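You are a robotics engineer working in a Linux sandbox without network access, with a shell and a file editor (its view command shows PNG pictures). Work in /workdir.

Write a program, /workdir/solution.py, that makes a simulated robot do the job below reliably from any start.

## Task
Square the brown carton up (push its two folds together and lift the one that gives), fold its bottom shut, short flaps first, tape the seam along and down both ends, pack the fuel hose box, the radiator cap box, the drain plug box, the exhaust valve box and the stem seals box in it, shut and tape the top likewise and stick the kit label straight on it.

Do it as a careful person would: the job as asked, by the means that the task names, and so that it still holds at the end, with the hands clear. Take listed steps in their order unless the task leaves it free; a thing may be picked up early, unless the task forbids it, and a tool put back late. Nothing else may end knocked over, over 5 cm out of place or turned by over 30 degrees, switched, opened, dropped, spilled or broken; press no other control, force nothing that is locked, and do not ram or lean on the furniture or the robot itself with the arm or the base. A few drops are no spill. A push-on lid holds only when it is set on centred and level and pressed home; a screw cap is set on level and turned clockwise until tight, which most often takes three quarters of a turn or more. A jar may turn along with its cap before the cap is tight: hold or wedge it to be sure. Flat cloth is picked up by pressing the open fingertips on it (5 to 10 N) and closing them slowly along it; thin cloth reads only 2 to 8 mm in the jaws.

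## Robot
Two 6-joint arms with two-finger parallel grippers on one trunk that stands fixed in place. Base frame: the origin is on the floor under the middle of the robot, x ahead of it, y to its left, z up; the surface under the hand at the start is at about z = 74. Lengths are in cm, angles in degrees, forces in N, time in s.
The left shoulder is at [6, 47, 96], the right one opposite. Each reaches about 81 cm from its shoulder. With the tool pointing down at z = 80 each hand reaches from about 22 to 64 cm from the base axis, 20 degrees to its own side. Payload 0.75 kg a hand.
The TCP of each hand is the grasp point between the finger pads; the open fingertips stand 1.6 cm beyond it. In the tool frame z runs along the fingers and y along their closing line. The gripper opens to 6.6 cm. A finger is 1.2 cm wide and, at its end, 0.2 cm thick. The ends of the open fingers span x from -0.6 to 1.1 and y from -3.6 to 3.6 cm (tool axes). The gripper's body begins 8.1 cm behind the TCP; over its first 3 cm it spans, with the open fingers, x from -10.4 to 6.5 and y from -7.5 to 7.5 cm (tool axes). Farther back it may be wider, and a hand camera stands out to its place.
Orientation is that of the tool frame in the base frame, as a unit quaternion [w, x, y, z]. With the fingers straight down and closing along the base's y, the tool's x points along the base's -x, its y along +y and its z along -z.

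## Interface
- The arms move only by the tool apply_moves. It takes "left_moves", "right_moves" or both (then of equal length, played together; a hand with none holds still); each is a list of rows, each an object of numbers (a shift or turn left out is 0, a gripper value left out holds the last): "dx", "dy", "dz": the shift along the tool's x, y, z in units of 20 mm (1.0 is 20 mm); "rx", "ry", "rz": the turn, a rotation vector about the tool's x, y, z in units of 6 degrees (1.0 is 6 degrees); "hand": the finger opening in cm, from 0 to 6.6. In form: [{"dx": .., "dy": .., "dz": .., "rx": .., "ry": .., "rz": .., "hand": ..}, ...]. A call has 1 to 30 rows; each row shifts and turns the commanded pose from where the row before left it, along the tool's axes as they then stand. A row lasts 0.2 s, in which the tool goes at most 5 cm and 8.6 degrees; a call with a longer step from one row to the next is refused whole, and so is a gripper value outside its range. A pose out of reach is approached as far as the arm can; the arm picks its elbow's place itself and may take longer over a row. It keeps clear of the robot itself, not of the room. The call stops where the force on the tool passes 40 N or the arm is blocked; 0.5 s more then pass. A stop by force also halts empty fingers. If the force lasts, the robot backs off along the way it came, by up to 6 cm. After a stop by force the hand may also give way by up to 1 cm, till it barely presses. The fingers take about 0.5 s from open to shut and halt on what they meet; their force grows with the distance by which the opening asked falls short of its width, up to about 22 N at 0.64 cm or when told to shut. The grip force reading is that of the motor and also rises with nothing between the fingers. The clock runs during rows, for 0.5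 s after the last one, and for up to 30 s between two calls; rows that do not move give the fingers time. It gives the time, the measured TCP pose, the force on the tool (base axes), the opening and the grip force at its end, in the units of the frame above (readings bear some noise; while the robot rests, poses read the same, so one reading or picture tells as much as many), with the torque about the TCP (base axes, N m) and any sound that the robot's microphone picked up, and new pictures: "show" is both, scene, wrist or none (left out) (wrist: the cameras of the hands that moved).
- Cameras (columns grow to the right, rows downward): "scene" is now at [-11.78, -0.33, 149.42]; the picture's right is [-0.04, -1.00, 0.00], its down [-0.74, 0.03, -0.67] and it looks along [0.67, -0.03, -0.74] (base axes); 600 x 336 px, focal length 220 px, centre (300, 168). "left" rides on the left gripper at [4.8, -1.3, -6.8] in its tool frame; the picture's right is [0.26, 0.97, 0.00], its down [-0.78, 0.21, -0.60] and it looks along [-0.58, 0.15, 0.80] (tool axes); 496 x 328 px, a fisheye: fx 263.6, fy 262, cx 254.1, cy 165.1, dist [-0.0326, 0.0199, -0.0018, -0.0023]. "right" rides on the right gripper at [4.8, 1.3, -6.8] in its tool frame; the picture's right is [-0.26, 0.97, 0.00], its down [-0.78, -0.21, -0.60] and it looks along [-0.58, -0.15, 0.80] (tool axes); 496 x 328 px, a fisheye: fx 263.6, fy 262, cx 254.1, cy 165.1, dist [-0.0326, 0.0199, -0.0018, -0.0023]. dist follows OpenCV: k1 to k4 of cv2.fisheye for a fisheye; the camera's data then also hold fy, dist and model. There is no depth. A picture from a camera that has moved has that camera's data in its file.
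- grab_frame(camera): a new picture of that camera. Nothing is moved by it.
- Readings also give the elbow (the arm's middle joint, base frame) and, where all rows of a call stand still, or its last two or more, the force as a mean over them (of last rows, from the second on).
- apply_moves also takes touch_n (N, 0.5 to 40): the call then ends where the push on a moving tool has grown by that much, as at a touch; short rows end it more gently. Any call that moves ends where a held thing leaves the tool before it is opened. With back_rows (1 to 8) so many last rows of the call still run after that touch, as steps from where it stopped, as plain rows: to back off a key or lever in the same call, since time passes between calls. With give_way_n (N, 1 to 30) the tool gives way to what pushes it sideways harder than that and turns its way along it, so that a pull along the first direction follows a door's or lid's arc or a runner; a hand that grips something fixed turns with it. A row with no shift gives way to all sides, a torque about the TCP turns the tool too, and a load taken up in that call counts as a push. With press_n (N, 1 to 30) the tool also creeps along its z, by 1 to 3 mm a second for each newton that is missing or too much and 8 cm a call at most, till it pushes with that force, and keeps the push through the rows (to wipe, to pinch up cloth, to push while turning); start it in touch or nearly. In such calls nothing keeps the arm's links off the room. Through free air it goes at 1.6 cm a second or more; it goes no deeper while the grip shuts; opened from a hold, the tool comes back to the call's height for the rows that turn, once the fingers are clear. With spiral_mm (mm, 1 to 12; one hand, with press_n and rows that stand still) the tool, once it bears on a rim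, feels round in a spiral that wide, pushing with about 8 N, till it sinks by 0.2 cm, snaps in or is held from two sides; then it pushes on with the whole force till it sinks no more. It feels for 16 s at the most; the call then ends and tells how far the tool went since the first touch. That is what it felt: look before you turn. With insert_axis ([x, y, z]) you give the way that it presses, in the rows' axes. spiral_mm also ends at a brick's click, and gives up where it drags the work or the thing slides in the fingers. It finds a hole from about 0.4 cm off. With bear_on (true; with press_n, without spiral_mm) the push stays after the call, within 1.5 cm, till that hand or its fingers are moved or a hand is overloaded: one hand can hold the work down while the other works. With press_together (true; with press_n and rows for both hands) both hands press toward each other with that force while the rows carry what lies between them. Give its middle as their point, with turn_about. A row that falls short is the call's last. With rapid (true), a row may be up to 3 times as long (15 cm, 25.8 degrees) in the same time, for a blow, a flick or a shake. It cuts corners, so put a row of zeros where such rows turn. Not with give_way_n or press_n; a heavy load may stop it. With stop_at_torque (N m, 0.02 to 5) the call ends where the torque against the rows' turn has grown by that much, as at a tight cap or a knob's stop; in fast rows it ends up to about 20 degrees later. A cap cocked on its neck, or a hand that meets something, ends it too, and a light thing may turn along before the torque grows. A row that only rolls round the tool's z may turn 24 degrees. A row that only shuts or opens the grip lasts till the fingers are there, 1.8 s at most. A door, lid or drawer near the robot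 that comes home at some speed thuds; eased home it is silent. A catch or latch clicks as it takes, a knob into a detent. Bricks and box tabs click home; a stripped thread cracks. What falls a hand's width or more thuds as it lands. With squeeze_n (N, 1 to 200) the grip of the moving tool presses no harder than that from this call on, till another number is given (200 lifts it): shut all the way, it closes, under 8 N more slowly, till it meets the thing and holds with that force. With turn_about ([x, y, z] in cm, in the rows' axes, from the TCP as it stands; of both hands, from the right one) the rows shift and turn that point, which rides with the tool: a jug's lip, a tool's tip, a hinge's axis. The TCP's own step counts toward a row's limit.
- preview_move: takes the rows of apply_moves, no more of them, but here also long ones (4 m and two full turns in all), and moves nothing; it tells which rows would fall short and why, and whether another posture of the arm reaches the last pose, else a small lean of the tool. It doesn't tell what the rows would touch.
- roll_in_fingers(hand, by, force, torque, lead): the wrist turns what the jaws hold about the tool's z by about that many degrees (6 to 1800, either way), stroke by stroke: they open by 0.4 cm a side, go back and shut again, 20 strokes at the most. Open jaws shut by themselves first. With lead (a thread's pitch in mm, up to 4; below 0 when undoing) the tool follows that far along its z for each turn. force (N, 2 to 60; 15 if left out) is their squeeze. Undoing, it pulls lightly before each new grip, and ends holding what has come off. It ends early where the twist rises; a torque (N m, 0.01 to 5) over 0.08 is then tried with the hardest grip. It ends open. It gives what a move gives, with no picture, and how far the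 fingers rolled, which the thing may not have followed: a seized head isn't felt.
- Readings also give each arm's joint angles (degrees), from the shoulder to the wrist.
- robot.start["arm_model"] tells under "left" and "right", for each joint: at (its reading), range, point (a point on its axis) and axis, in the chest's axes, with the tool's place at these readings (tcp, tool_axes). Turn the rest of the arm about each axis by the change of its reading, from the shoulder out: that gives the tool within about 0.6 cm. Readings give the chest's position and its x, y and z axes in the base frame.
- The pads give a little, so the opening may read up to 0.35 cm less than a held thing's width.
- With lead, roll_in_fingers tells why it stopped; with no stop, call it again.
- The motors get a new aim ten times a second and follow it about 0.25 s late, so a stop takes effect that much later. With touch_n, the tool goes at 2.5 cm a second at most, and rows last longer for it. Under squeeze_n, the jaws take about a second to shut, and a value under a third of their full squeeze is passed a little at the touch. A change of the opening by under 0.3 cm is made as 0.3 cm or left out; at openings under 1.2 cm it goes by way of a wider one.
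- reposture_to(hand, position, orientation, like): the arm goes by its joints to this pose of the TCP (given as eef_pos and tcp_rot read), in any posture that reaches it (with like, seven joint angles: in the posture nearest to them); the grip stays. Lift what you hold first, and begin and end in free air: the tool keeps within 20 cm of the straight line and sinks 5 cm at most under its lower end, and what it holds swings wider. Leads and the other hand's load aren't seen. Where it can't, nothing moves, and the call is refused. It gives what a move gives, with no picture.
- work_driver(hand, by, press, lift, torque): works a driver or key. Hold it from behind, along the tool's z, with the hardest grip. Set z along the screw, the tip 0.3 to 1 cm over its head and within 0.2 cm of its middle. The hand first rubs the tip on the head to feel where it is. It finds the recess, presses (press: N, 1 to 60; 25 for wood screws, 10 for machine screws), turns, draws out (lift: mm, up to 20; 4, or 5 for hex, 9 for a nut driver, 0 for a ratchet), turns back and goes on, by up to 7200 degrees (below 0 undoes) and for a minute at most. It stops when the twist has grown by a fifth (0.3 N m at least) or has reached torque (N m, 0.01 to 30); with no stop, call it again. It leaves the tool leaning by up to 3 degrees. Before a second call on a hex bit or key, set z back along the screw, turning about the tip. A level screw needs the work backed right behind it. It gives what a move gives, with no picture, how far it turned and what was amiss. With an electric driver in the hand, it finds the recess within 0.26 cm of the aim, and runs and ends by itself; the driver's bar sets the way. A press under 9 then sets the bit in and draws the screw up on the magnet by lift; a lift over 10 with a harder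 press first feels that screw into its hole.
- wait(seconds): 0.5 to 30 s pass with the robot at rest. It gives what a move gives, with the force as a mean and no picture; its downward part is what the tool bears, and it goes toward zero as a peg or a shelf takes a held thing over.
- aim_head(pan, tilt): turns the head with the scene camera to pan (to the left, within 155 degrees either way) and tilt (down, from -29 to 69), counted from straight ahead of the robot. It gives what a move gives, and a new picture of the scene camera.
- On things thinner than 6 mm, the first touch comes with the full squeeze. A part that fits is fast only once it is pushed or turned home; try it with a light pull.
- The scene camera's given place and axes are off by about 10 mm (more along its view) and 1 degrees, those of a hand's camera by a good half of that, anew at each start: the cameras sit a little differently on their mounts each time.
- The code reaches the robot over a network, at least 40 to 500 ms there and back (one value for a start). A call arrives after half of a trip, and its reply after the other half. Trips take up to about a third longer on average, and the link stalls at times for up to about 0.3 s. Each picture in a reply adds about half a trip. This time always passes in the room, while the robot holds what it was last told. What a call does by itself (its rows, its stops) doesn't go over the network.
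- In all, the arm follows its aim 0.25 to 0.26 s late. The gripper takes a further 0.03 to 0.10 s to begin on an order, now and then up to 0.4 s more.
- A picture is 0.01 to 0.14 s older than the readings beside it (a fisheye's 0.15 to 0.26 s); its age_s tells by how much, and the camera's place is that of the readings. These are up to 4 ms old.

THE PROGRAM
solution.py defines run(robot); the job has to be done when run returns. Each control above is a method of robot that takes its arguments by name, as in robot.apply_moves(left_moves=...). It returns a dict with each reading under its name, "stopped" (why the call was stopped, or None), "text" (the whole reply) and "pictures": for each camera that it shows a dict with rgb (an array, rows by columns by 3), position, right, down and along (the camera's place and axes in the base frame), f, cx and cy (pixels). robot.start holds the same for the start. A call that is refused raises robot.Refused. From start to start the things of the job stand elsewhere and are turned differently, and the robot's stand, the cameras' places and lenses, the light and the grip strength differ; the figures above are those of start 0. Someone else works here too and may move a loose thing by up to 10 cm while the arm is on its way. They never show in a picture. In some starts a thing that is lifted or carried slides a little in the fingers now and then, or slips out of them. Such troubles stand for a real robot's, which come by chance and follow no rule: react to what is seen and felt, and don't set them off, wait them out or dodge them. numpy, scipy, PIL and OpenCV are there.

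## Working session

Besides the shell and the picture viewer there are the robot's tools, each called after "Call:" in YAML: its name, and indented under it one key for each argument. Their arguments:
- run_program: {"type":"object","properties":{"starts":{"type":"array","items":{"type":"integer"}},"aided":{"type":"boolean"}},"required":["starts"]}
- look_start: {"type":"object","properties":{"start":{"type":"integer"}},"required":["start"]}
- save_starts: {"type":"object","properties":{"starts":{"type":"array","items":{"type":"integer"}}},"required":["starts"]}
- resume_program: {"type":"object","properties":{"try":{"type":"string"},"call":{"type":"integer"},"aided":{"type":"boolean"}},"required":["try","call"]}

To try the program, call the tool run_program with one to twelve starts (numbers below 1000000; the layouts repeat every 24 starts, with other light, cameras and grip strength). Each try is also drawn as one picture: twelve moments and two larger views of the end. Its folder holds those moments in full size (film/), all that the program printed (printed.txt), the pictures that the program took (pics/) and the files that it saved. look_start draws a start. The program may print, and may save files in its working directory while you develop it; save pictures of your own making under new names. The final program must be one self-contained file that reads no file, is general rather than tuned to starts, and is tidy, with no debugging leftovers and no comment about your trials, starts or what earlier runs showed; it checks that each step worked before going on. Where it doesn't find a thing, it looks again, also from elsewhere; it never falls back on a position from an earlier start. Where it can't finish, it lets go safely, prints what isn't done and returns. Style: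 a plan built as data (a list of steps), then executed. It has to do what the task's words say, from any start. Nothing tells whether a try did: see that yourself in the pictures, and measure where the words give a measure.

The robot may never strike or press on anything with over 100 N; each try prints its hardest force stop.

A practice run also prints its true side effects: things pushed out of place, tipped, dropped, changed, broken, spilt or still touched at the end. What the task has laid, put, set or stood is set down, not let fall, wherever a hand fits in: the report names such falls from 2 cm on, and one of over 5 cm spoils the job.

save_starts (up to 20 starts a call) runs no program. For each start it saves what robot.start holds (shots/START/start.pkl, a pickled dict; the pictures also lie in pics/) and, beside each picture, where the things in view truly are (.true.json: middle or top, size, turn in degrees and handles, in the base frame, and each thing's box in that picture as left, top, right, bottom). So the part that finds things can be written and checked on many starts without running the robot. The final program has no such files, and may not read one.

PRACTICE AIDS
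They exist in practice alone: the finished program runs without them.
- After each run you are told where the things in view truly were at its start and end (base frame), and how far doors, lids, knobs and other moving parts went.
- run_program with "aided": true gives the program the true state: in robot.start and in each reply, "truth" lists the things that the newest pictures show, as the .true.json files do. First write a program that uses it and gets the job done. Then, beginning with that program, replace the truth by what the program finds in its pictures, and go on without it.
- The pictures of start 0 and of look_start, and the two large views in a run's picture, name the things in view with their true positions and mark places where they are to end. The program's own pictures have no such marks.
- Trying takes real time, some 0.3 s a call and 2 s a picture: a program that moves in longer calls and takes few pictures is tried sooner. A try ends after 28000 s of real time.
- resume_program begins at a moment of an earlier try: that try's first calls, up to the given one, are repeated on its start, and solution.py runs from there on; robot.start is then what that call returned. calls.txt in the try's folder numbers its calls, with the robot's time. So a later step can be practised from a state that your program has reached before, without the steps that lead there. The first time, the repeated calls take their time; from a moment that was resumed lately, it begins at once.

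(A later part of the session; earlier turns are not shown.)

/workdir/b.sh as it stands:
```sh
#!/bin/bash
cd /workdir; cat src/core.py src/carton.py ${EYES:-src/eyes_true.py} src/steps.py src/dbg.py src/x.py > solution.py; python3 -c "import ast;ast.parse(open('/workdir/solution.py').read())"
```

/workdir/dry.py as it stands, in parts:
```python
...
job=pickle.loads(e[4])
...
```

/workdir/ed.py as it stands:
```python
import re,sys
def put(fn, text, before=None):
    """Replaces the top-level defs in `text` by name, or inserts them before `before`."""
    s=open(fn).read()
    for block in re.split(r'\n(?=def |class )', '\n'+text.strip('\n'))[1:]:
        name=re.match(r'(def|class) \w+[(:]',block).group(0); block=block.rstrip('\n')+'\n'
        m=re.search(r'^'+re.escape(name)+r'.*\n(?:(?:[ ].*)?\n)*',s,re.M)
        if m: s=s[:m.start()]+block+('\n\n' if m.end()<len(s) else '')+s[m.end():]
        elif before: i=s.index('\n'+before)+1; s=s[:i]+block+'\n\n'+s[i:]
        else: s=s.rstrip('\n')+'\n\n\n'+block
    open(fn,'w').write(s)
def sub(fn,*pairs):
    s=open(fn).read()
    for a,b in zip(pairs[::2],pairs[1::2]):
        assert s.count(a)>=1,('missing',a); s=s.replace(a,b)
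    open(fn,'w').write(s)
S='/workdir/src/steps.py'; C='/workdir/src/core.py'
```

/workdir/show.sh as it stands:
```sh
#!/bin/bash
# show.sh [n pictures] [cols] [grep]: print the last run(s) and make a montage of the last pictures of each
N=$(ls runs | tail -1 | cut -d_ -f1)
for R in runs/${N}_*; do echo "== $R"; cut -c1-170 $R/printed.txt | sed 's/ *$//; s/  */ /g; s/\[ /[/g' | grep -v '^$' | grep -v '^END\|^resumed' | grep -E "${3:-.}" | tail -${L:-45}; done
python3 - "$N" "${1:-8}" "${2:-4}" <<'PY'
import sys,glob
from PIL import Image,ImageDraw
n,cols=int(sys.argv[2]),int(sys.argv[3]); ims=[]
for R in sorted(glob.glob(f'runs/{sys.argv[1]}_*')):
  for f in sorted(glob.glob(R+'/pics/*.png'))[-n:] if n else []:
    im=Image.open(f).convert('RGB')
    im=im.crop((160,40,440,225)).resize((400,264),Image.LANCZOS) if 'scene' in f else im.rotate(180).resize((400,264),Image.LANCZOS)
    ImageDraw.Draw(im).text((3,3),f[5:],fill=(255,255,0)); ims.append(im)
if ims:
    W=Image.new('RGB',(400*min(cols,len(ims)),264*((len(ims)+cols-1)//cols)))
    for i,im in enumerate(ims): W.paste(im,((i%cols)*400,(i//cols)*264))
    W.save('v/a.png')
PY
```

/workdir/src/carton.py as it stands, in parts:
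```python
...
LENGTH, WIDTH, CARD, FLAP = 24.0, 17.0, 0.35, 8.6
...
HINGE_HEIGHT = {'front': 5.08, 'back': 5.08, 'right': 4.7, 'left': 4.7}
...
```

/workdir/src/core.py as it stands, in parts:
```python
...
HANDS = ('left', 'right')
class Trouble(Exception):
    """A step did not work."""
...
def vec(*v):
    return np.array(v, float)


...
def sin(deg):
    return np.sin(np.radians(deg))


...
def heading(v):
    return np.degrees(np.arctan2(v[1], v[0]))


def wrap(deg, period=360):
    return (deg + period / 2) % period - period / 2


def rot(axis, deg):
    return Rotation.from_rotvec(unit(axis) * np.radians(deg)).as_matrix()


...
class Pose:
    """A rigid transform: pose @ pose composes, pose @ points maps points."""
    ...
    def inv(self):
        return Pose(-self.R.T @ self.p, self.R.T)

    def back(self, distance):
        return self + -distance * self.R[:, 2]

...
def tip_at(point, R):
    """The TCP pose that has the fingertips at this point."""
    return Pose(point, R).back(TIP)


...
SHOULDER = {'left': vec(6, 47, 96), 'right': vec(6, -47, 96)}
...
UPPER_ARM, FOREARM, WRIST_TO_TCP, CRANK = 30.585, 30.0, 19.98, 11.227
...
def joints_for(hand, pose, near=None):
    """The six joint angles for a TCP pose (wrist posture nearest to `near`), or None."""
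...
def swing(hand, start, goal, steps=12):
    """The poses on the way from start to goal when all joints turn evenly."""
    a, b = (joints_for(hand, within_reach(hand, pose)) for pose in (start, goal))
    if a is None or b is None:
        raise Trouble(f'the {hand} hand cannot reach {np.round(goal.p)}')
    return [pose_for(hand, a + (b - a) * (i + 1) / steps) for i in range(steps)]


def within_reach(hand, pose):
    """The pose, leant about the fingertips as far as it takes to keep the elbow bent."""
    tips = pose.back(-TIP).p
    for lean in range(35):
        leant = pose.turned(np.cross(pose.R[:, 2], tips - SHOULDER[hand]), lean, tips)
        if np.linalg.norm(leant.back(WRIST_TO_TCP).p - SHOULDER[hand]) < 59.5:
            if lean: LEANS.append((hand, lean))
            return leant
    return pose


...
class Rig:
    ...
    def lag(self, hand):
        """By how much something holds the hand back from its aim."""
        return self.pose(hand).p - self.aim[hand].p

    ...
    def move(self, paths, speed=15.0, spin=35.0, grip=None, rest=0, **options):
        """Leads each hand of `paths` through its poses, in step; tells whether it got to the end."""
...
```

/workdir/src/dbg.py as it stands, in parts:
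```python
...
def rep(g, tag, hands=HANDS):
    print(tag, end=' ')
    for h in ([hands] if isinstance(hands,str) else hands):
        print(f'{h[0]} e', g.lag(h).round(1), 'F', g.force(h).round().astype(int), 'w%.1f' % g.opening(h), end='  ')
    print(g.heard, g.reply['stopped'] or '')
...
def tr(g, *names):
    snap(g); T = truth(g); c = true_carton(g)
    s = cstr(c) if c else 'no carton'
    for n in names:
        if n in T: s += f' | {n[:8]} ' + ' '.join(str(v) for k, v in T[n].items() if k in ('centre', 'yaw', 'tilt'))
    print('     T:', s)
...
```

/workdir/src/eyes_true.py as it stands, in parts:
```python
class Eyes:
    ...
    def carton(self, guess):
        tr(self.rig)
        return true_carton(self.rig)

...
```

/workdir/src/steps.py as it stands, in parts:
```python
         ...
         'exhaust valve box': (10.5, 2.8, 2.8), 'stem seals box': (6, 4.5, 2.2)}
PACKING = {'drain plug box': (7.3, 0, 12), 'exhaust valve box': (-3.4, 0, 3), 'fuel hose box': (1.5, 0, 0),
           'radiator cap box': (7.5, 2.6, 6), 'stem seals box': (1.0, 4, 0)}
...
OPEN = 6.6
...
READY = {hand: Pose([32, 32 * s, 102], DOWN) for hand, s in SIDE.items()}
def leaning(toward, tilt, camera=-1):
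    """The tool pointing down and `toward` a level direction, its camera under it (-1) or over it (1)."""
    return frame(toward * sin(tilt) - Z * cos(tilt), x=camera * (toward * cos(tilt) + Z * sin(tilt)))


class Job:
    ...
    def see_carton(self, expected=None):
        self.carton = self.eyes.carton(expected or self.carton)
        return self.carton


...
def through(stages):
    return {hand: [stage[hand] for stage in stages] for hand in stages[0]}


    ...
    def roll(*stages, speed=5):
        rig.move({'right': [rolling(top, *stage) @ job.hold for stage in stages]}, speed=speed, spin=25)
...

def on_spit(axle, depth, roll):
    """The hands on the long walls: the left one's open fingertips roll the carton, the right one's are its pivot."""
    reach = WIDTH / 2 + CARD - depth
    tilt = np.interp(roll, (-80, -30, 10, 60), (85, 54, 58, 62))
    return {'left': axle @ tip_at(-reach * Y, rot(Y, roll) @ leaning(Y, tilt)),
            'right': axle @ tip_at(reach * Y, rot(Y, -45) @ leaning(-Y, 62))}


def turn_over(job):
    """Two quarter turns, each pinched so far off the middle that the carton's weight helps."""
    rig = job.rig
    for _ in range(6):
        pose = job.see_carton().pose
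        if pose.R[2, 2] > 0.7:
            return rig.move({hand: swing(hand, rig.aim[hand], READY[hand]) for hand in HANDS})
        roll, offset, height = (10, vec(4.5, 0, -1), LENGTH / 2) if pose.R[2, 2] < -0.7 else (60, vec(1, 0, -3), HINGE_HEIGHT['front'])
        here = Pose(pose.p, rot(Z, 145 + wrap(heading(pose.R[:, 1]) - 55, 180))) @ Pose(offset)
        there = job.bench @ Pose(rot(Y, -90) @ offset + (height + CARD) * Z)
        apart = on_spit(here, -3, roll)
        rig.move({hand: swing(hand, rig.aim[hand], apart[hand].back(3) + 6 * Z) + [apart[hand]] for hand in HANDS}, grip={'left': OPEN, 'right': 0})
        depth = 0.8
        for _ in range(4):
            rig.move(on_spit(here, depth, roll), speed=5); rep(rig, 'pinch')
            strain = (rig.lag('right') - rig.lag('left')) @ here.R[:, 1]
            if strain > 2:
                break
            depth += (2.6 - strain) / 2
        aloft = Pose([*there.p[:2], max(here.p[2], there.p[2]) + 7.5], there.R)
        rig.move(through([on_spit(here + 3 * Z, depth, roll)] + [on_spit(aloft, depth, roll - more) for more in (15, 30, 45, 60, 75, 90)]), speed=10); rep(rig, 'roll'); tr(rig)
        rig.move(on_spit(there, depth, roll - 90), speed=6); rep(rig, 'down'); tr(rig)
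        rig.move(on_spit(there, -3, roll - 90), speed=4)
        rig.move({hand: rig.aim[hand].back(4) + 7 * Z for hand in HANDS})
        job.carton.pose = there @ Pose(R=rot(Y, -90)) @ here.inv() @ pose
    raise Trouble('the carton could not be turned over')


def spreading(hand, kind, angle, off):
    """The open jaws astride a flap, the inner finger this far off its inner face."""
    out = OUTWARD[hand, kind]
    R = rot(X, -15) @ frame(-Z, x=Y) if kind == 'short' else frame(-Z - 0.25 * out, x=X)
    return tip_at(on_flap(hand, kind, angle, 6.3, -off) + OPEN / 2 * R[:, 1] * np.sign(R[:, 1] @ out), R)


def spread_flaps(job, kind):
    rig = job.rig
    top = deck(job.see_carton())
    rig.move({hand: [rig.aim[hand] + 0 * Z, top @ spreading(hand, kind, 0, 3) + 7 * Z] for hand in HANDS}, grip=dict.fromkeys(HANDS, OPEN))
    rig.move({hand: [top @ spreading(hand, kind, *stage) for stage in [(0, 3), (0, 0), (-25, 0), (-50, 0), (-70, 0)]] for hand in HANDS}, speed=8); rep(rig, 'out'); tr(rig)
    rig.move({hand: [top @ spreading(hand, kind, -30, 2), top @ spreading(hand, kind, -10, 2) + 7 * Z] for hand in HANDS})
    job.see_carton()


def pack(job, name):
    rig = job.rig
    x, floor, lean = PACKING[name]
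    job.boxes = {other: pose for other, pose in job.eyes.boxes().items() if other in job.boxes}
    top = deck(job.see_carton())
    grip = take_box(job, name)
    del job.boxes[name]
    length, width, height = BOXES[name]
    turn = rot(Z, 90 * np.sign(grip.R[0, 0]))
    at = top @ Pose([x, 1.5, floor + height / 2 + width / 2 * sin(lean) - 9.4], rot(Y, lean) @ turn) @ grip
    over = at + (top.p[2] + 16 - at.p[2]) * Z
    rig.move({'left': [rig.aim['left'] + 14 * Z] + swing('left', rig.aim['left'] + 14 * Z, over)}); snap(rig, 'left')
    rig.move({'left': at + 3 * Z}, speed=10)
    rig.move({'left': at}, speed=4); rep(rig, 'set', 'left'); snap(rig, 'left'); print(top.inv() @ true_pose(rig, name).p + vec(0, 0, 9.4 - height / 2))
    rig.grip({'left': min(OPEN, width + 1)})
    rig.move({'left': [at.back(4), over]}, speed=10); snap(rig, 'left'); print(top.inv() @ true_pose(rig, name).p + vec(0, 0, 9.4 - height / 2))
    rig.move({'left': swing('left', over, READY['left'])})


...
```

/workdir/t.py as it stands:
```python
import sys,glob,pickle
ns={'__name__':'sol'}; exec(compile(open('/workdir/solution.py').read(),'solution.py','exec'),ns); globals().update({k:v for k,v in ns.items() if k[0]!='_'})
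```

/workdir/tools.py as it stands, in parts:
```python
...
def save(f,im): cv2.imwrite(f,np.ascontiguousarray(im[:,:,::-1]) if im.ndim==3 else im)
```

```bash
cd /workdir; python3 - <<'E'
from t import *
ax=Pose([34,-3,90],rot(Z,145))
for r in range(-180,181,30):
    P=ax@tip_at(-8*Y, rot(Y,r)@leaning(Y,75)); print(r, P.R[:,0].round(1), joints_for('left',P))
E
```

```text
-180 [0.1 0.2 1. ] [ 30.6  62.8  69.   98.5 103.1  49.7]
-150 [-0.2  0.5  0.8] [ 30.9  66.9  58.   94.2 106.9  26.3]
-120 [-0.5  0.7  0.5] [ 31.   68.8  49.3  88.6 108.5   2. ]
-90 [-0.6  0.8 -0. ] [ 31.1  67.   47.   82.  107.2 -25.3]
-60 [-0.5  0.7 -0.5] [ 31.   61.5  52.6  76.  102.3 -55.9]
-30 [-0.2  0.5 -0.8] [ 30.9  54.5  62.8  73.1  94.3 -88.4]
0 [ 0.1  0.2 -1. ] [  30.6   48.3   73.8   75.    85.7 -122.1]
30 [ 0.5 -0.1 -0.8] [  30.4   44.5   83.3   81.5   79.8 -157.6]
60 [ 0.8 -0.3 -0.5] [ 30.2  44.1  89.3  90.2  78.9 166.3]
90 [ 0.9 -0.3 -0. ] [ 30.1  46.9  90.7  97.5  83.2 132. ]
120 [ 0.8 -0.3  0.5] [ 30.2  51.8  87.2 101.1  90.3 101.3]
150 [ 0.5 -0.1  0.8] [ 30.4  57.5  79.4 101.1  97.4  74.3]
180 [0.1 0.2 1. ] [ 30.6  62.8  69.   98.5 103.1  49.7]
```

```bash
cd /workdir; python3 - <<'E'
from ed import *
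sub(S,"tilt = np.interp(roll, (-80, -30, 10, 60), (85, 54, 58, 62))","tilt = np.interp(roll, (-215, -125, -55, 0), (62, 100, 78, 56))",
"(10, vec(4.5, 0, -1), LENGTH / 2)","(-215, vec(-4, 0, -0.5), vec(0, -4, LENGTH / 2))","(60, vec(1, 0, -3), HINGE_HEIGHT['front'])","(-55, vec(-1, 0, -3), HINGE_HEIGHT['front'] * Z)",
"roll, offset, height =","roll, offset, middle =",
"rot(Y, -90) @ offset + (height + CARD) * Z","middle + CARD * Z + rot(Y, 90) @ offset","roll - more","roll + more","roll - 90","roll + 90","Pose(R=rot(Y, -90))","Pose(R=rot(Y, 90))")
E
./b.sh; ./dry.py 070 140
```

```text
DRY FAIL turn the carton over the left hand cannot reach [43. -0. 86.] [ 36.   68.1  71.6 123.7  91.9  74.1] ["turn_over:777 rig.move(on_spit(here, depth, roll), speed=5); rep(rig, 'pinch')"]
```

```bash
cd /workdir; python3 - <<'E'
from ed import *
sub(S,"(-215, -125, -55, 0), (62, 100, 78, 56)","(-160, -75, -55, 0), (118, 98, 76, 56)","(-215, vec","(-165, vec")
E
./b.sh; ./dry.py 070 140
```

```text
   lean ('left', 8) turn_over:774
DRY FAIL turn the carton over the left hand cannot reach [49. 11. 90.] [ 20.6  69.3  36.1  76.4 104.5 -53.9] ['turn_over:774 rig.move({hand: swing(hand, rig.aim[hand], apart[hand].back(3) + 6 * Z']
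```

```bash
cd /workdir; python3 - <<'E'
from ed import *
sub(C,"if np.linalg.norm(leant.back(WRIST_TO_TCP).p - SHOULDER[hand]) < 59.5:","if np.linalg.norm(leant.back(WRIST_TO_TCP).p - SHOULDER[hand]) < 59.5 and joints_for(hand, leant)[1] < 66:")
sub(S,"vec(0, -4, LENGTH / 2))","Pose([2, -2, LENGTH / 2 + CARD], rot(Z, 15)))","HINGE_HEIGHT['front'] * Z)\n        here","Pose([0, 0, 5.3]))\n        here",
"there = job.bench @ Pose(middle + CARD * Z + rot(Y, 90) @ offset)","there = job.bench @ middle @ Pose(rot(Y, 90) @ offset)")
E
./b.sh; ./dry.py 070 140
```

```text
   lean ('left', 8) turn_over:783
turn the carton over 5 left turn_over:783 [37.0, 65.0, 36.0, 75.0, 90.0, -63.0]
DRY FAIL pack the drain plug box the drain plug box could not be picked up ['pack:812 grip = take_box(job, name)', "take_box:446 raise Trouble(f'the {name} could not be picked up')"]
```

Call:
resume_program:
  try: "070_start6"
  call: 140
  aided: true

```text
start 6: the program ran to its end; ended at 416 s after 63 calls; force stops 1, the hardest at 45 N; side effects: kit plugs is still touched; kit carton right top is still touched; picture: runs/071_start6/film.png
truly, at the start (base frame, cm): brown carton middle [43.5, -1.5, 74.2], turned -90.0 degrees; fuel hose box middle [44.0, 20.5, 76.0], turned -93.0 degrees; brown carton inside top [39.0, -1.5, 82.8], turned -90.0 degrees; radiator cap box middle [34.8, 38.8, 76.0], turned -96.0 degrees; drain plug box middle [62.0, 18.9, 75.3], turned -63.0 degrees; exhaust valve box middle [52.5, 25.9, 75.4], turned 75.0 degrees; stem seals box middle [42.1, 39.4, 75.1], turned 74.0 degrees; kit label middle [58.5, -50.5, 81.5], turned -90.0 degrees; brown carton back bottom flap middle [34.1, -18.5, 75.2], turned to 0.0 degrees (shut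 90.0, open 0.0); brown carton front bottom flap middle [34.1, -1.5, 74.2], turned to 0.0 degrees (shut 90.0, open 0.0); brown carton back wall middle [43.5, -18.5, 75.2], turned to 178.0 degrees (shut 90.0, open 0.0); brown carton left bottom flap middle [34.5, 2.0, 74.9], turned to 0.0 degrees (shut 90.0, open 0.0); brown carton left wall middle [43.5, 2.0, 74.9], turned to 2.0 degrees (shut 90.0, open 0.0); brown carton back top flap middle [52.9, -18.5, 75.2], turned to 0.0 degrees (shut 90.0, open 0.0); brown carton front top flap middle [52.9, -1.5, 74.2], turned to 0.0 degrees (shut 90.0, open 0.0); brown carton left top flap middle [52.5, 2.0, 74.9], turned to 0.0 degrees (shut 90.0, open 0.0)
truly, at the end (base frame, cm): brown carton middle [35.7, -15.2, 79.2], turned 148.0 degrees; fuel hose box middle [33.9, 52.2, 76.0], turned -90.0 degrees; brown carton inside top [40.4, -7.8, 74.8], turned 148.0 degrees; radiator cap box middle [34.8, 38.8, 76.0], turned -96.0 degrees; drain plug box middle [31.7, -5.1, 84.0], turned -121.0 degrees; exhaust valve box middle [47.8, 56.1, 75.4], turned -178.0 degrees; stem seals box middle [42.1, 39.4, 75.1], turned 74.0 degrees; kit label middle [58.5, -50.5, 81.5], turned -90.0 degrees; brown carton right top flap middle [27.4, 0.4, 87.0], turned to -44.3 degrees (shut 90.0, open 0.0); brown carton right wall middle [30.0, -1.2, 79.2], turned to 88.9 degrees (shut 90.0, open 0.0); brown carton right bottom flap middle [33.6, -3.5, 74.9], turned to 94.3 degrees (shut 90.0, open 0.0); brown carton left top flap middle [52.4, -15.4, 87.7], turned to -30.0 degrees (shut 90.0, open 0.0); brown carton front top flap middle [34.6, -16.9, 88.1], turned to -29.4 degrees (shut 90.0, open 0.0); brown carton front bottom flap middle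 [38.0, -11.5, 74.2], turned to 90.4 degrees (shut 90.0, open 0.0); brown carton back wall middle [44.8, -0.3, 79.2], turned to 91.0 degrees (shut 90.0, open 0.0); brown carton back bottom flap middle [42.5, -4.0, 74.2], turned to 90.5 degrees (shut 90.0, open 0.0)
truly, parts that move: brown carton back bottom flap turns from 90 (shut) to 0 (open) degrees: 0 at the start, -1.5 to 90.7 on the way, 90.5 at the end; brown carton front bottom flap turns from 90 (shut) to 0 (open) degrees: 0 at the start, -1.4 to 90.7 on the way, 90.4 at the end; brown carton back wall turns from 90 (shut) to 0 (open) degrees: 178 at the start, 90.1 to 178 on the way, 91 at the end; brown carton left bottom flap turns from 90 (shut) to 0 (open) degrees: 0 at the start, -10.6 to 168.4 on the way, 93.6 at the end; brown carton left wall turns from 90 (shut) to 0 (open) degrees: 2 at the start, 2 to 89.9 on the way, 88.9 at the end; brown carton back top flap turns from 90 (shut) to 0 (open) degrees: 0 at the start, -55.3 to 1.4 on the way, -25.4 at the end; brown carton front top flap turns from 90 (shut) to 0 (open) degrees: 0 at the start, -62.7 to 6.4 on the way, -29.4 at the end; brown carton left top flap turns from 90 (shut) to 0 (open) degrees: 0 at the start, -63.2 to 1.1 on the way, -30 at the end
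```

```bash
cd /workdir; L=70 ./show.sh 8 4
```

```text
== runs/071_start6
 T: p [37.7 -7.9 87.6] yaw 158 tilt 180 sq 89 B[f90 r100 b91 l98] T[]
pinch l e [1.3 1.2 -0.1] F [-2 15 2] w6.6 r e [0.2 -0.6 0.1] F [-8 -14 5] w0.0
roll l e [1.5 1.1 0.4] F [-1 16 3] w6.6 r e [0.2 -0.5 -0.4] F [-3 -15 -5] w0.0
 T: p [38.2 -2.7 92.7] yaw -42 tilt 86 sq 89 B[f90 r99 b91] T[]
down l e [1.7 1.2 1.4] F [-2 18 13] w6.5 r e [0.4 -0.4 0.6] F [-4 -16 11] w0.0
 T: p [38.3 -2.4 86.3] yaw -102 tilt 90 sq 89 B[f90 r99 b91] T[]
 T: p [37.9 -2.6 86.3] yaw -104 tilt 90 sq 89 B[f90 r99 b91] T[]
pinch l e [0.5 1. 0.1] F [-5 19 7] w6.6 r e [0.5 -0.9 0.1] F [-6 -20 7] w0.0
pinch l e [0.8 1.3 0.2] F [-6 26 8] w6.6 r e [0.8 -1.3 0.1] F [-6 -24 8] w0.0
 lean ('left', 8) turn_over:783
roll l e [2.3 1.7 -0.1] F [14 8 -3] w6.6 r e [-0.4 -0.1 -0.5] F [-5 -9 -5] w0.0
 T: p [39.2 -5.4 91.9] yaw -46 tilt 80 sq 89 B[f90 r98 b91 l96] T[]
down l e [1.9 1.6 0. ] F [1 14 2] w6.6 r e [-0.5 -0.3 -0.4] F [-8 -12 4] w0.0
 T: p [38.3 -5. 86.4] yaw -118 tilt 90 sq 89 B[f90 b91 l95] T[]
 T: p [37.7 -5.5 86.4] yaw -122 tilt 90 sq 89 B[f90 r97 b91] T[]
 lean ('left', 10) turn_over:774
 lean ('left', 10) turn_over:777
pinch l e [1.5 1.7 -0.1] F [4 18 3] w6.6 r e [0.2 -0.8 0.1] F [-12 -24 11] w0.0
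 lean ('left', 8) turn_over:783
roll l e [1.5 1.3 -0.5] F [11 3 -3] w6.6 r e [-0.2 -0.2 -0.5] F [-1 -7 -5] w0.0
 T: p [40.6 -6.6 91.6] yaw -59 tilt 77 sq 89 B[f90 r97 b90 l95] T[]
down l e [1.7 1.4 0. ] F [0 12 2] w6.6 r e [0.1 -0.1 0.8] F [-7 -13 10] w0.0
 T: p [41. -6.4 86.4] yaw -121 tilt 90 sq 89 B[f90 b90 l95] T[]
 T: p [40.6 -7.1 86.3] yaw -124 tilt 90 sq 89 B[f90 r96 b90 l95] T[]
 lean ('left', 20) turn_over:774
 lean ('left', 20) turn_over:777
pinch l e [1.7 1.9 -0.1] F [8 16 1] w6.6 r e [0.5 -0.9 0.1] F [-11 -22 9] w0.0
 lean ('left', 16) turn_over:783
roll l e [1.5 1.3 -0.5] F [12 4 -3] w6.6 r e [-0.1 -0.2 -0.4] F [-1 -6 -3] w0.0
 T: p [40.5 -7.5 86.7] yaw -29 tilt 32 sq 89 B[f90 b90 l94] T[]
down l e [1.6 1.4 0.1] F [2 14 2] w6.6 r e [-0.1 -0.1 0.6] F [-10 -16 15] w0.0
 T: p [39.1 -5.6 79.2] yaw -29 tilt 0 sq 89 B[f90 r95 b90 l94] T[]
 T: p [39. -6.2 79.2] yaw -31 tilt 0 sq 89 B[f90 b90] T[]
@179 t375 turn the carton over
 T: p [38.9 -6.2 79.2] yaw -31 tilt 0 sq 89 B[f90 l94] T[]
 lean ('left', 6) spread_flaps:801
out l e [-0.8 -1.2 1.4] F [-2 -4 7] w6.6 r e [0.1 0.4 0.7] F [-1 0 9] w6.6
 T: p [38.6 -6.7 79.2] yaw -31 tilt 0 sq 89 B[f90 b90] T[f-63 b-55]
 lean ('left', 5) spread_flaps:803
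 T: p [39. -6.4 79.2] yaw -31 tilt 0 sq 89 B[f90 b90] T[f-29 b-25]
@185 t383 spread the long top flaps
 T: p [39. -6.4 79.2] yaw -31 tilt 0 sq 89 B[f90 b90] T[f-29 b-25]
out l e [0.3 -0.1 0.8] F [4 -5 4] w6.6 r e [-0.3 0.6 0.8] F [-6 0 3] w6.6
 T: p [38.7 -5.9 79.2] yaw -32 tilt 0 sq 89 B[r95 l94] T[f-29 r-66 b-25 l-63]
 T: p [38.6 -6. 79.2] yaw -32 tilt 0 sq 89 B[r94 l94] T[f-29 r-31 b-25 l-30]
@191 t393 spread the short top flaps
 T: p [38.6 -6. 79.2] yaw -32 tilt 0 sq 89 B[r94 l94] T[f-29 r-31 b-25 l-30]
 !! stop at call 201 row 10 (left hand): the force on the tool passed its limit at 45
TROUBLE a move was stopped: stopped in row 10 (left hand): the force on the tool passed its limit at 45 N (the readings are from after the stop); the commanded pose is no
```

View /workdir/v/a.png

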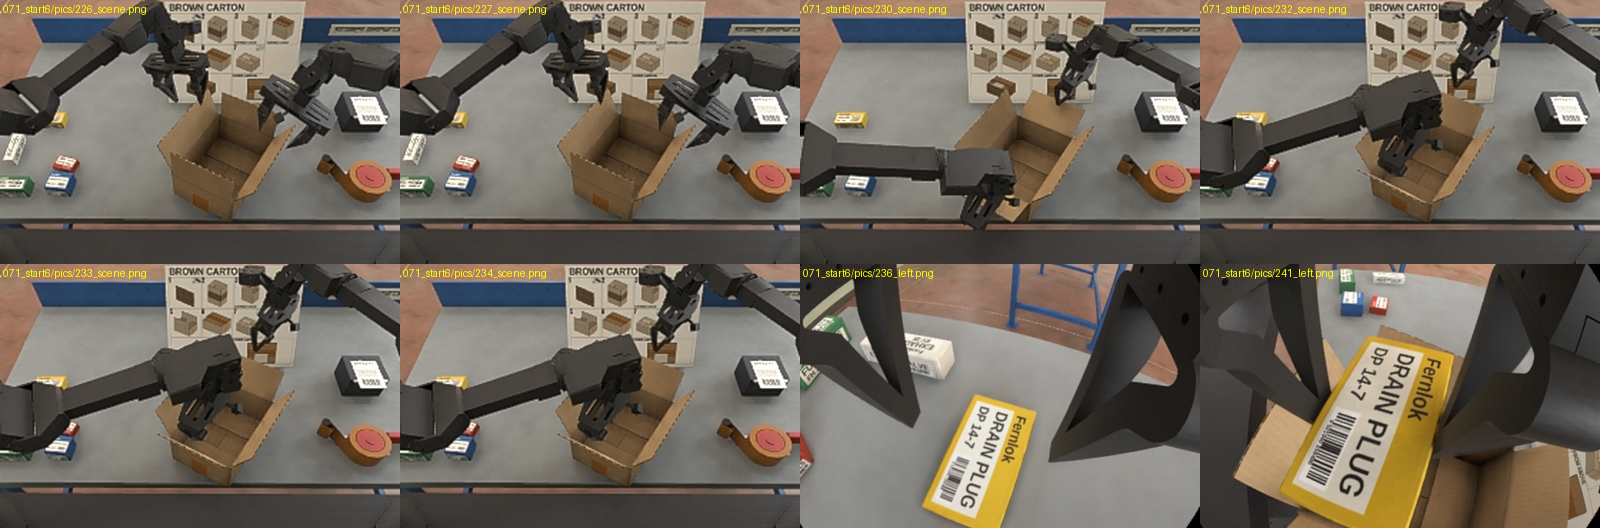

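```bash
cd /workdir; python3 - <<'E'
from PIL import Image
import glob
fs=sorted(glob.glob('runs/071_start6/pics/*.png'))
W=Image.new('RGB',(1500,420))
for i,k in enumerate((4,7,10)):
    W.paste(Image.open(fs[k]).convert('RGB').crop((230,65,390,199)).resize((500,420),Image.LANCZOS),(500*i,0))
W.save('v/a.png')
E
```

```text
(no output)
```

View /workdir/v/a.png

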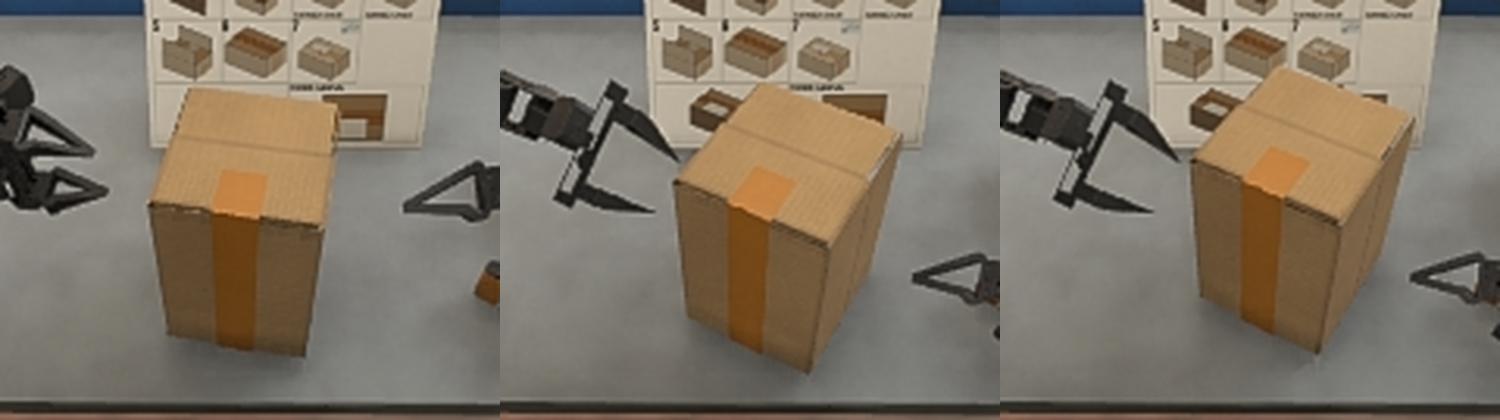

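```bash
cd /workdir; python3 - <<'E'
from ed import *
put(S,'''
def on_spit(axle, depth, first, roll=0):
    """The fingertips pressed `depth` into both long walls and rolled on from the left hand's `first` roll."""
    reach = WIDTH / 2 + CARD - depth
    tilt = np.interp(first + roll, (-160, -75, -55, 0), (118, 98, 76, 60))
    return {'left': axle @ tip_at(-reach * Y, rot(Y, first + roll) @ leaning(Y, tilt)),
            'right': axle @ tip_at(reach * Y, rot(Y, -45) @ leaning(-Y, 62) @ rot(Z, 10 - roll))}
''')
sub(S,"roll + more)","roll, more)","roll + 90)","roll, 90)","rot(Y, lean) @ turn","rot(Y, -lean) @ turn","(-3.4, 0, 3)","(-3.4, 0, -3)","width / 2 * sin(lean)","width / 2 * sin(abs(lean))",
"""    rig.move({hand: [top @ spreading(hand, kind, -30, 2), top @ spreading(hand, kind, -10, 2) + 7 * Z] for hand in HANDS})
    job.see_carton()""","""    rig.move({hand: [top @ spreading(hand, kind, -30, 2), top @ spreading(hand, kind, -10, 2) + 7 * Z, READY[hand]] for hand in HANDS})""",
"[rig.aim[hand] + 0 * Z, top @ spreading(hand, kind, 0, 3) + 7 * Z]","top @ spreading(hand, kind, 0, 3) + 7 * Z")
E
./b.sh; ./dry.py 070 140
```

```text
DRY FAIL turn the carton over the right hand cannot reach [35. -8. 91.] [  35.1   22.5  120.4  106.2   54.1 -173.5] ['turn_over:785 rig.move(on_spit(there, -3, roll, 90), speed=4)']
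```

Call:
resume_program:
  try: "070_start6"
  call: 140
  aided: true

```text
start 6: the program ran to its end; ended at 309 s after 5 calls; force stops 0; side effects: kit carton is still touched; kit carton back is still touched; picture: runs/072_start6/film.png
truly, at the start (base frame, cm): brown carton middle [43.5, -1.5, 74.2], turned -90.0 degrees; fuel hose box middle [44.0, 20.5, 76.0], turned -93.0 degrees; brown carton inside top [39.0, -1.5, 82.8], turned -90.0 degrees; radiator cap box middle [34.8, 38.8, 76.0], turned -96.0 degrees; drain plug box middle [62.0, 18.9, 75.3], turned -63.0 degrees; exhaust valve box middle [52.5, 25.9, 75.4], turned 75.0 degrees; stem seals box middle [42.1, 39.4, 75.1], turned 74.0 degrees; kit label middle [58.5, -50.5, 81.5], turned -90.0 degrees; brown carton back bottom flap middle [34.1, -18.5, 75.2], turned to 0.0 degrees (shut 90.0, open 0.0); brown carton front bottom flap middle [34.1, -1.5, 74.2], turned to 0.0 degrees (shut 90.0, open 0.0); brown carton back wall middle [43.5, -18.5, 75.2], turned to 178.0 degrees (shut 90.0, open 0.0); brown carton left bottom flap middle [34.5, 2.0, 74.9], turned to 0.0 degrees (shut 90.0, open 0.0); brown carton left wall middle [43.5, 2.0, 74.9], turned to 2.0 degrees (shut 90.0, open 0.0); brown carton back top flap middle [52.9, -18.5, 75.2], turned to 0.0 degrees (shut 90.0, open 0.0); brown carton front top flap middle [52.9, -1.5, 74.2], turned to 0.0 degrees (shut 90.0, open 0.0); brown carton left top flap middle [52.5, 2.0, 74.9], turned to 0.0 degrees (shut 90.0, open 0.0)
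truly, at the end (base frame, cm): brown carton middle [39.0, -12.0, 94.7], turned 160.0 degrees; fuel hose box middle [33.9, 52.2, 76.0], turned -90.0 degrees; radiator cap box middle [34.8, 38.8, 76.0], turned -96.0 degrees; drain plug box middle [60.0, 48.6, 75.3], turned -89.0 degrees; exhaust valve box middle [47.8, 56.1, 75.4], turned -178.0 degrees; stem seals box middle [42.1, 39.4, 75.1], turned 74.0 degrees; kit label middle [58.5, -50.5, 81.5], turned -90.0 degrees; brown carton back wall middle [43.6, 4.7, 94.1], turned to 91.3 degrees (shut 90.0, open 0.0); brown carton back bottom flap middle [38.6, 1.5, 91.2], turned to 90.6 degrees (shut 90.0, open 0.0); brown carton front bottom flap middle [36.4, -6.9, 91.4], turned to 90.5 degrees (shut 90.0, open 0.0); brown carton front top flap middle [46.3, -13.8, 100.4], turned to -0.1 degrees (shut 90.0, open 0.0); brown carton back top flap middle [50.9, 2.9, 99.8], turned to 0.4 degrees (shut 90.0, open 0.0); brown carton right wall middle [34.3, -1.1, 104.0], turned to 88.7 degrees (shut 90.0, open 0.0); brown carton right top flap middle [41.3, -2.8, 109.5], turned to 0.4 degrees (shut 90.0, open 0.0); brown carton left wall middle [48.3, -6.2, 84.7], turned to 88.7 degrees (shut 90.0, open 0.0); brown carton left top flap middle [55.3, -7.9, 90.2], turned to -0.5 degrees (shut 90.0, open 0.0)
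truly, parts that move: brown carton back bottom flap turns from 90 (shut) to 0 (open) degrees: 0 at the start, 0 to 90.7 on the way, 90.6 at the end; brown carton front bottom flap turns from 90 (shut) to 0 (open) degrees: 0 at the start, 0 to 90.5 on the way, 90.5 at the end; brown carton back wall turns from 90 (shut) to 0 (open) degrees: 178 at the start, 91.3 to 178 on the way, 91.3 at the end; brown carton left bottom flap turns from 90 (shut) to 0 (open) degrees: 0 at the start, 0 to 97.8 on the way, 95.9 at the end; brown carton left wall turns from 90 (shut) to 0 (open) degrees: 2 at the start, 2 to 88.7 on the way, 88.7 at the end; brown carton back top flap turns from 90 (shut) to 0 (open) degrees: 0 at the start, 0 to 0.5 on the way, 0.4 at the end; brown carton front top flap turns from 90 (shut) to 0 (open) degrees: 0 at the start, -0.1 to 0.4 on the way, -0.1 at the end; brown carton left top flap turns from 90 (shut) to 0 (open) degrees: 0 at the start, -0.5 to 0 on the way, -0.5 at the end
```

```bash
cd /workdir; L=70 ./show.sh 8 4
```

```text
== runs/072_start6
 T: p [37.7 -7.8 87.6] yaw 158 tilt 180 sq 89 B[f90 b91 l98] T[]
pinch l e [1.2 1.2 -0.1] F [-2 14 2] w6.6 r e [0.2 -0.6 0.1] F [-8 -14 5] w0.0
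roll l e [1.4 1.1 0.3] F [-1 15 3] w6.6 r e [0.3 -0.5 -0.4] F [-3 -14 -5] w0.0
 T: p [41.3 -3.7 94.4] yaw -20 tilt 52 sq 89 B[f90 b91 l96] T[]
TROUBLE the right hand cannot reach [33. -11. 92.] [31.3 17.2 127. 103.6 56.5 -174.3] ['turn_over:784', '_traced:950', '_traced2:956', 'move:262', '_command:25
```

View /workdir/v/a.png

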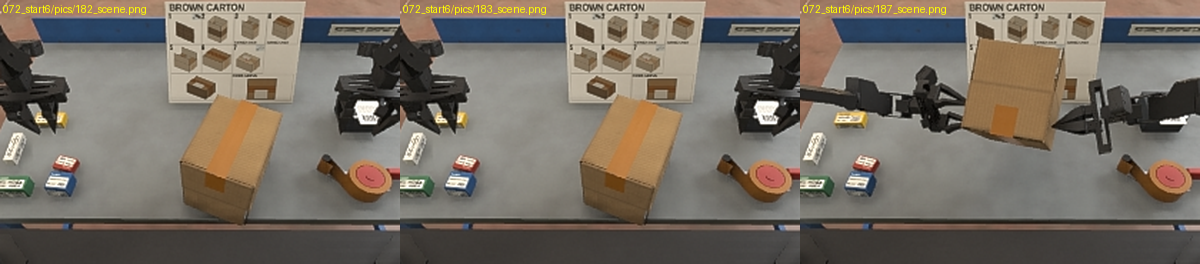

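```bash
cd /workdir; python3 - <<'E'
from ed import *
put(S,'''
def on_spit(axle, depth, roll):
    """The fingertips pressed `depth` into both long walls, rolled this far about the line between them."""
    reach = WIDTH / 2 + CARD - depth
    tilt = np.interp(roll, (-170, -90, 0), (116, 92, 60))
    return {'left': axle @ tip_at(-reach * Y, rot(Y, roll) @ leaning(Y, tilt)),
            'right': axle @ tip_at(reach * Y, rot(Y, -45) @ leaning(-Y, 62) @ rot(Z, -20 - roll))}


def turn_over(job):
    rig = job.rig
    for _ in range(5):
        pose = job.see_carton().pose
        if pose.R[2, 2] > 0.7:
            return rig.move({hand: swing(hand, rig.aim[hand], READY[hand]) for hand in HANDS})
        here = Pose(pose @ (0.7 * Z), rot(Z, 145 + wrap(heading(pose.R[:, 1]) - 55, 180)))
        there = job.bench + 6 * Z
        turn = 180 if pose.R[2, 2] < -0.7 else 90
        apart = on_spit(here, -3, 10 - turn)
        rig.move({hand: swing(hand, rig.aim[hand], apart[hand].back(3) + 8 * Z) + [apart[hand]] for hand in HANDS}, grip={'left': OPEN, 'right': 0})
        depth = 0.8
        for _ in range(4):
            rig.move(on_spit(here, depth, 10 - turn), speed=5); rep(rig, 'pinch')
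            strain = (rig.lag('right') - rig.lag('left')) @ here.R[:, 1]
            if strain > 2.4:
                break
            depth += (3 - strain) / 2
        aloft = there + 15 * Z
        rig.move(on_spit(here + (aloft.p[2] - here.p[2]) * Z, depth, 10 - turn), speed=10); tr(rig)
        rig.move(through([on_spit(aloft, depth, roll) for roll in np.linspace(10 - turn, 10, 13)]), speed=10); rep(rig, 'roll'); tr(rig)
        rig.move(on_spit(there, depth, 10), speed=6); rep(rig, 'down'); tr(rig)
        rig.move(on_spit(there, -3, 10), speed=4)
        rig.move({hand: rig.aim[hand].back(4) + 9 * Z for hand in HANDS})
        job.carton.pose = there @ Pose(R=rot(Y, turn)) @ here.inv() @ pose
    raise Trouble('the carton could not be turned over')
''')
E
./b.sh; ./dry.py 070 140
```

```text
turn the carton over 10 left turn_over:783 [37.0, 60.0, 44.0, 81.0, 95.0, -56.0]
DRY FAIL pack the drain plug box the drain plug box could not be picked up ['pack:811 grip = take_box(job, name)', "take_box:446 raise Trouble(f'the {name} could not be picked up')"]
```

Call:
resume_program:
  try: "070_start6"
  call: 140
  aided: true

```text
start 6: the program ran to its end; ended at 343 s after 23 calls; force stops 1, the hardest at 46 N; side effects: kit carton back is still touched; picture: runs/073_start6/film.png
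truly, at the start (base frame, cm): brown carton middle [43.5, -1.5, 74.2], turned -90.0 degrees; fuel hose box middle [44.0, 20.5, 76.0], turned -93.0 degrees; brown carton inside top [39.0, -1.5, 82.8], turned -90.0 degrees; radiator cap box middle [34.8, 38.8, 76.0], turned -96.0 degrees; drain plug box middle [62.0, 18.9, 75.3], turned -63.0 degrees; exhaust valve box middle [52.5, 25.9, 75.4], turned 75.0 degrees; stem seals box middle [42.1, 39.4, 75.1], turned 74.0 degrees; kit label middle [58.5, -50.5, 81.5], turned -90.0 degrees; brown carton back bottom flap middle [34.1, -18.5, 75.2], turned to 0.0 degrees (shut 90.0, open 0.0); brown carton front bottom flap middle [34.1, -1.5, 74.2], turned to 0.0 degrees (shut 90.0, open 0.0); brown carton back wall middle [43.5, -18.5, 75.2], turned to 178.0 degrees (shut 90.0, open 0.0); brown carton left bottom flap middle [34.5, 2.0, 74.9], turned to 0.0 degrees (shut 90.0, open 0.0); brown carton left wall middle [43.5, 2.0, 74.9], turned to 2.0 degrees (shut 90.0, open 0.0); brown carton back top flap middle [52.9, -18.5, 75.2], turned to 0.0 degrees (shut 90.0, open 0.0); brown carton front top flap middle [52.9, -1.5, 74.2], turned to 0.0 degrees (shut 90.0, open 0.0); brown carton left top flap middle [52.5, 2.0, 74.9], turned to 0.0 degrees (shut 90.0, open 0.0)
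truly, at the end (base frame, cm): brown carton middle [35.7, -12.6, 79.2], turned 151.0 degrees; fuel hose box middle [33.9, 52.2, 76.0], turned -90.0 degrees; brown carton inside top [39.9, -5.0, 74.8], turned 151.0 degrees; radiator cap box middle [34.8, 38.8, 76.0], turned -96.0 degrees; drain plug box middle [60.0, 48.6, 75.3], turned -89.0 degrees; exhaust valve box middle [47.8, 56.1, 75.4], turned -178.0 degrees; stem seals box middle [42.1, 39.4, 75.1], turned 74.0 degrees; kit label middle [58.5, -50.5, 81.5], turned -90.0 degrees; brown carton back wall middle [43.8, 2.8, 79.2], turned to 91.3 degrees (shut 90.0, open 0.0); brown carton front top flap middle [35.7, -12.5, 88.6], turned to 1.3 degrees (shut 90.0, open 0.0); brown carton back top flap middle [43.8, 2.8, 88.6], turned to -0.1 degrees (shut 90.0, open 0.0); brown carton back bottom flap middle [41.7, -1.0, 74.2], turned to 90.5 degrees (shut 90.0, open 0.0); brown carton front bottom flap middle [37.8, -8.8, 74.2], turned to 90.4 degrees (shut 90.0, open 0.0); brown carton right wall middle [29.1, 1.0, 79.2], turned to 88.7 degrees (shut 90.0, open 0.0); brown carton left bottom flap middle [46.6, -8.7, 74.9], turned to 94.3 degrees (shut 90.0, open 0.0); brown carton right top flap middle [29.1, 1.0, 88.2], turned to 0.4 degrees (shut 90.0, open 0.0)
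truly, parts that move: brown carton back bottom flap turns from 90 (shut) to 0 (open) degrees: 0 at the start, 0 to 90.7 on the way, 90.5 at the end; brown carton front bottom flap turns from 90 (shut) to 0 (open) degrees: 0 at the start, 0 to 90.5 on the way, 90.4 at the end; brown carton back wall turns from 90 (shut) to 0 (open) degrees: 178 at the start, 91.2 to 178 on the way, 91.3 at the end; brown carton left bottom flap turns from 90 (shut) to 0 (open) degrees: 0 at the start, 0 to 97.8 on the way, 94.3 at the end; brown carton left wall turns from 90 (shut) to 0 (open) degrees: 2 at the start, 2 to 88.8 on the way, 88.7 at the end; brown carton back top flap turns from 90 (shut) to 0 (open) degrees: 0 at the start, -0.1 to 1.4 on the way, -0.1 at the end; brown carton front top flap turns from 90 (shut) to 0 (open) degrees: 0 at the start, -0.5 to 1.3 on the way, 1.3 at the end; brown carton left top flap turns from 90 (shut) to 0 (open) degrees: 0 at the start, -0.5 to 0.9 on the way, 0.9 at the end
```

```bash
cd /workdir; L=70 ./show.sh 8 4
```

```text
== runs/073_start6
 T: p [37.7 -7.8 87.6] yaw 158 tilt 180 sq 89 B[f90 b91 l98] T[]
pinch l e [1.5 1.4 -0.2] F [0 17 2] w6.6 r e [0.1 -0.6 0. ] F [-8 -18 6] w0.0
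pinch l e [1.8 1.8 -0.3] F [0 20 2] w6.6 r e [0.2 -0.8 0. ] F [-10 -21 8] w0.0
 T: p [37.5 -7.1 94. ] yaw 163 tilt 170 sq 89 B[f90 b91 l98] T[]
roll l e [1.8 1.8 -0.9] F [14 6 -3] w6.6 r e [-0.2 -0.4 -0.4] F [-4 -10 -1] w0.0
 T: p [37.5 -4.8 93. ] yaw -144 tilt 94 sq 89 B[f90 r99 b91 l96] T[]
down l e [2.1 2. -0.2] F [1 17 1] w6.6 r e [-0.1 -0.1 0.7] F [-10 -16 15] w0.0
 T: p [38.3 -4.2 86.4] yaw -121 tilt 90 sq 89 B[f90 b91 l96] T[]
 T: p [37.9 -5.1 86.3] yaw -121 tilt 90 sq 89 B[f90 r98 b91] T[]
pinch l e [1.5 1.5 0.1] F [-2 18 3] w6.6 r e [0.1 -0.5 -0. ] F [-10 -19 8] w0.0
 T: p [38.7 -4.3 94.7] yaw 61 tilt 90 sq 89 B[f90 r98 b91 l96] T[]
roll l e [1.4 1.5 -0.7] F [14 5 -2] w6.6 r e [-0.3 -0.3 -0.5] F [-5 -7 -2] w0.0
 T: p [37.7 -5.6 91.4] yaw -31 tilt 11 sq 89 B[f90 b90 l95] T[]
 !! stop at call 161 row 13 (right hand): the force on the tool passed its limit at 4
TROUBLE a move was stopped: stopped in row 13 (right hand): the force on the tool passed its limit at 46 N (the readings are from after the stop); the commanded pose is n
```

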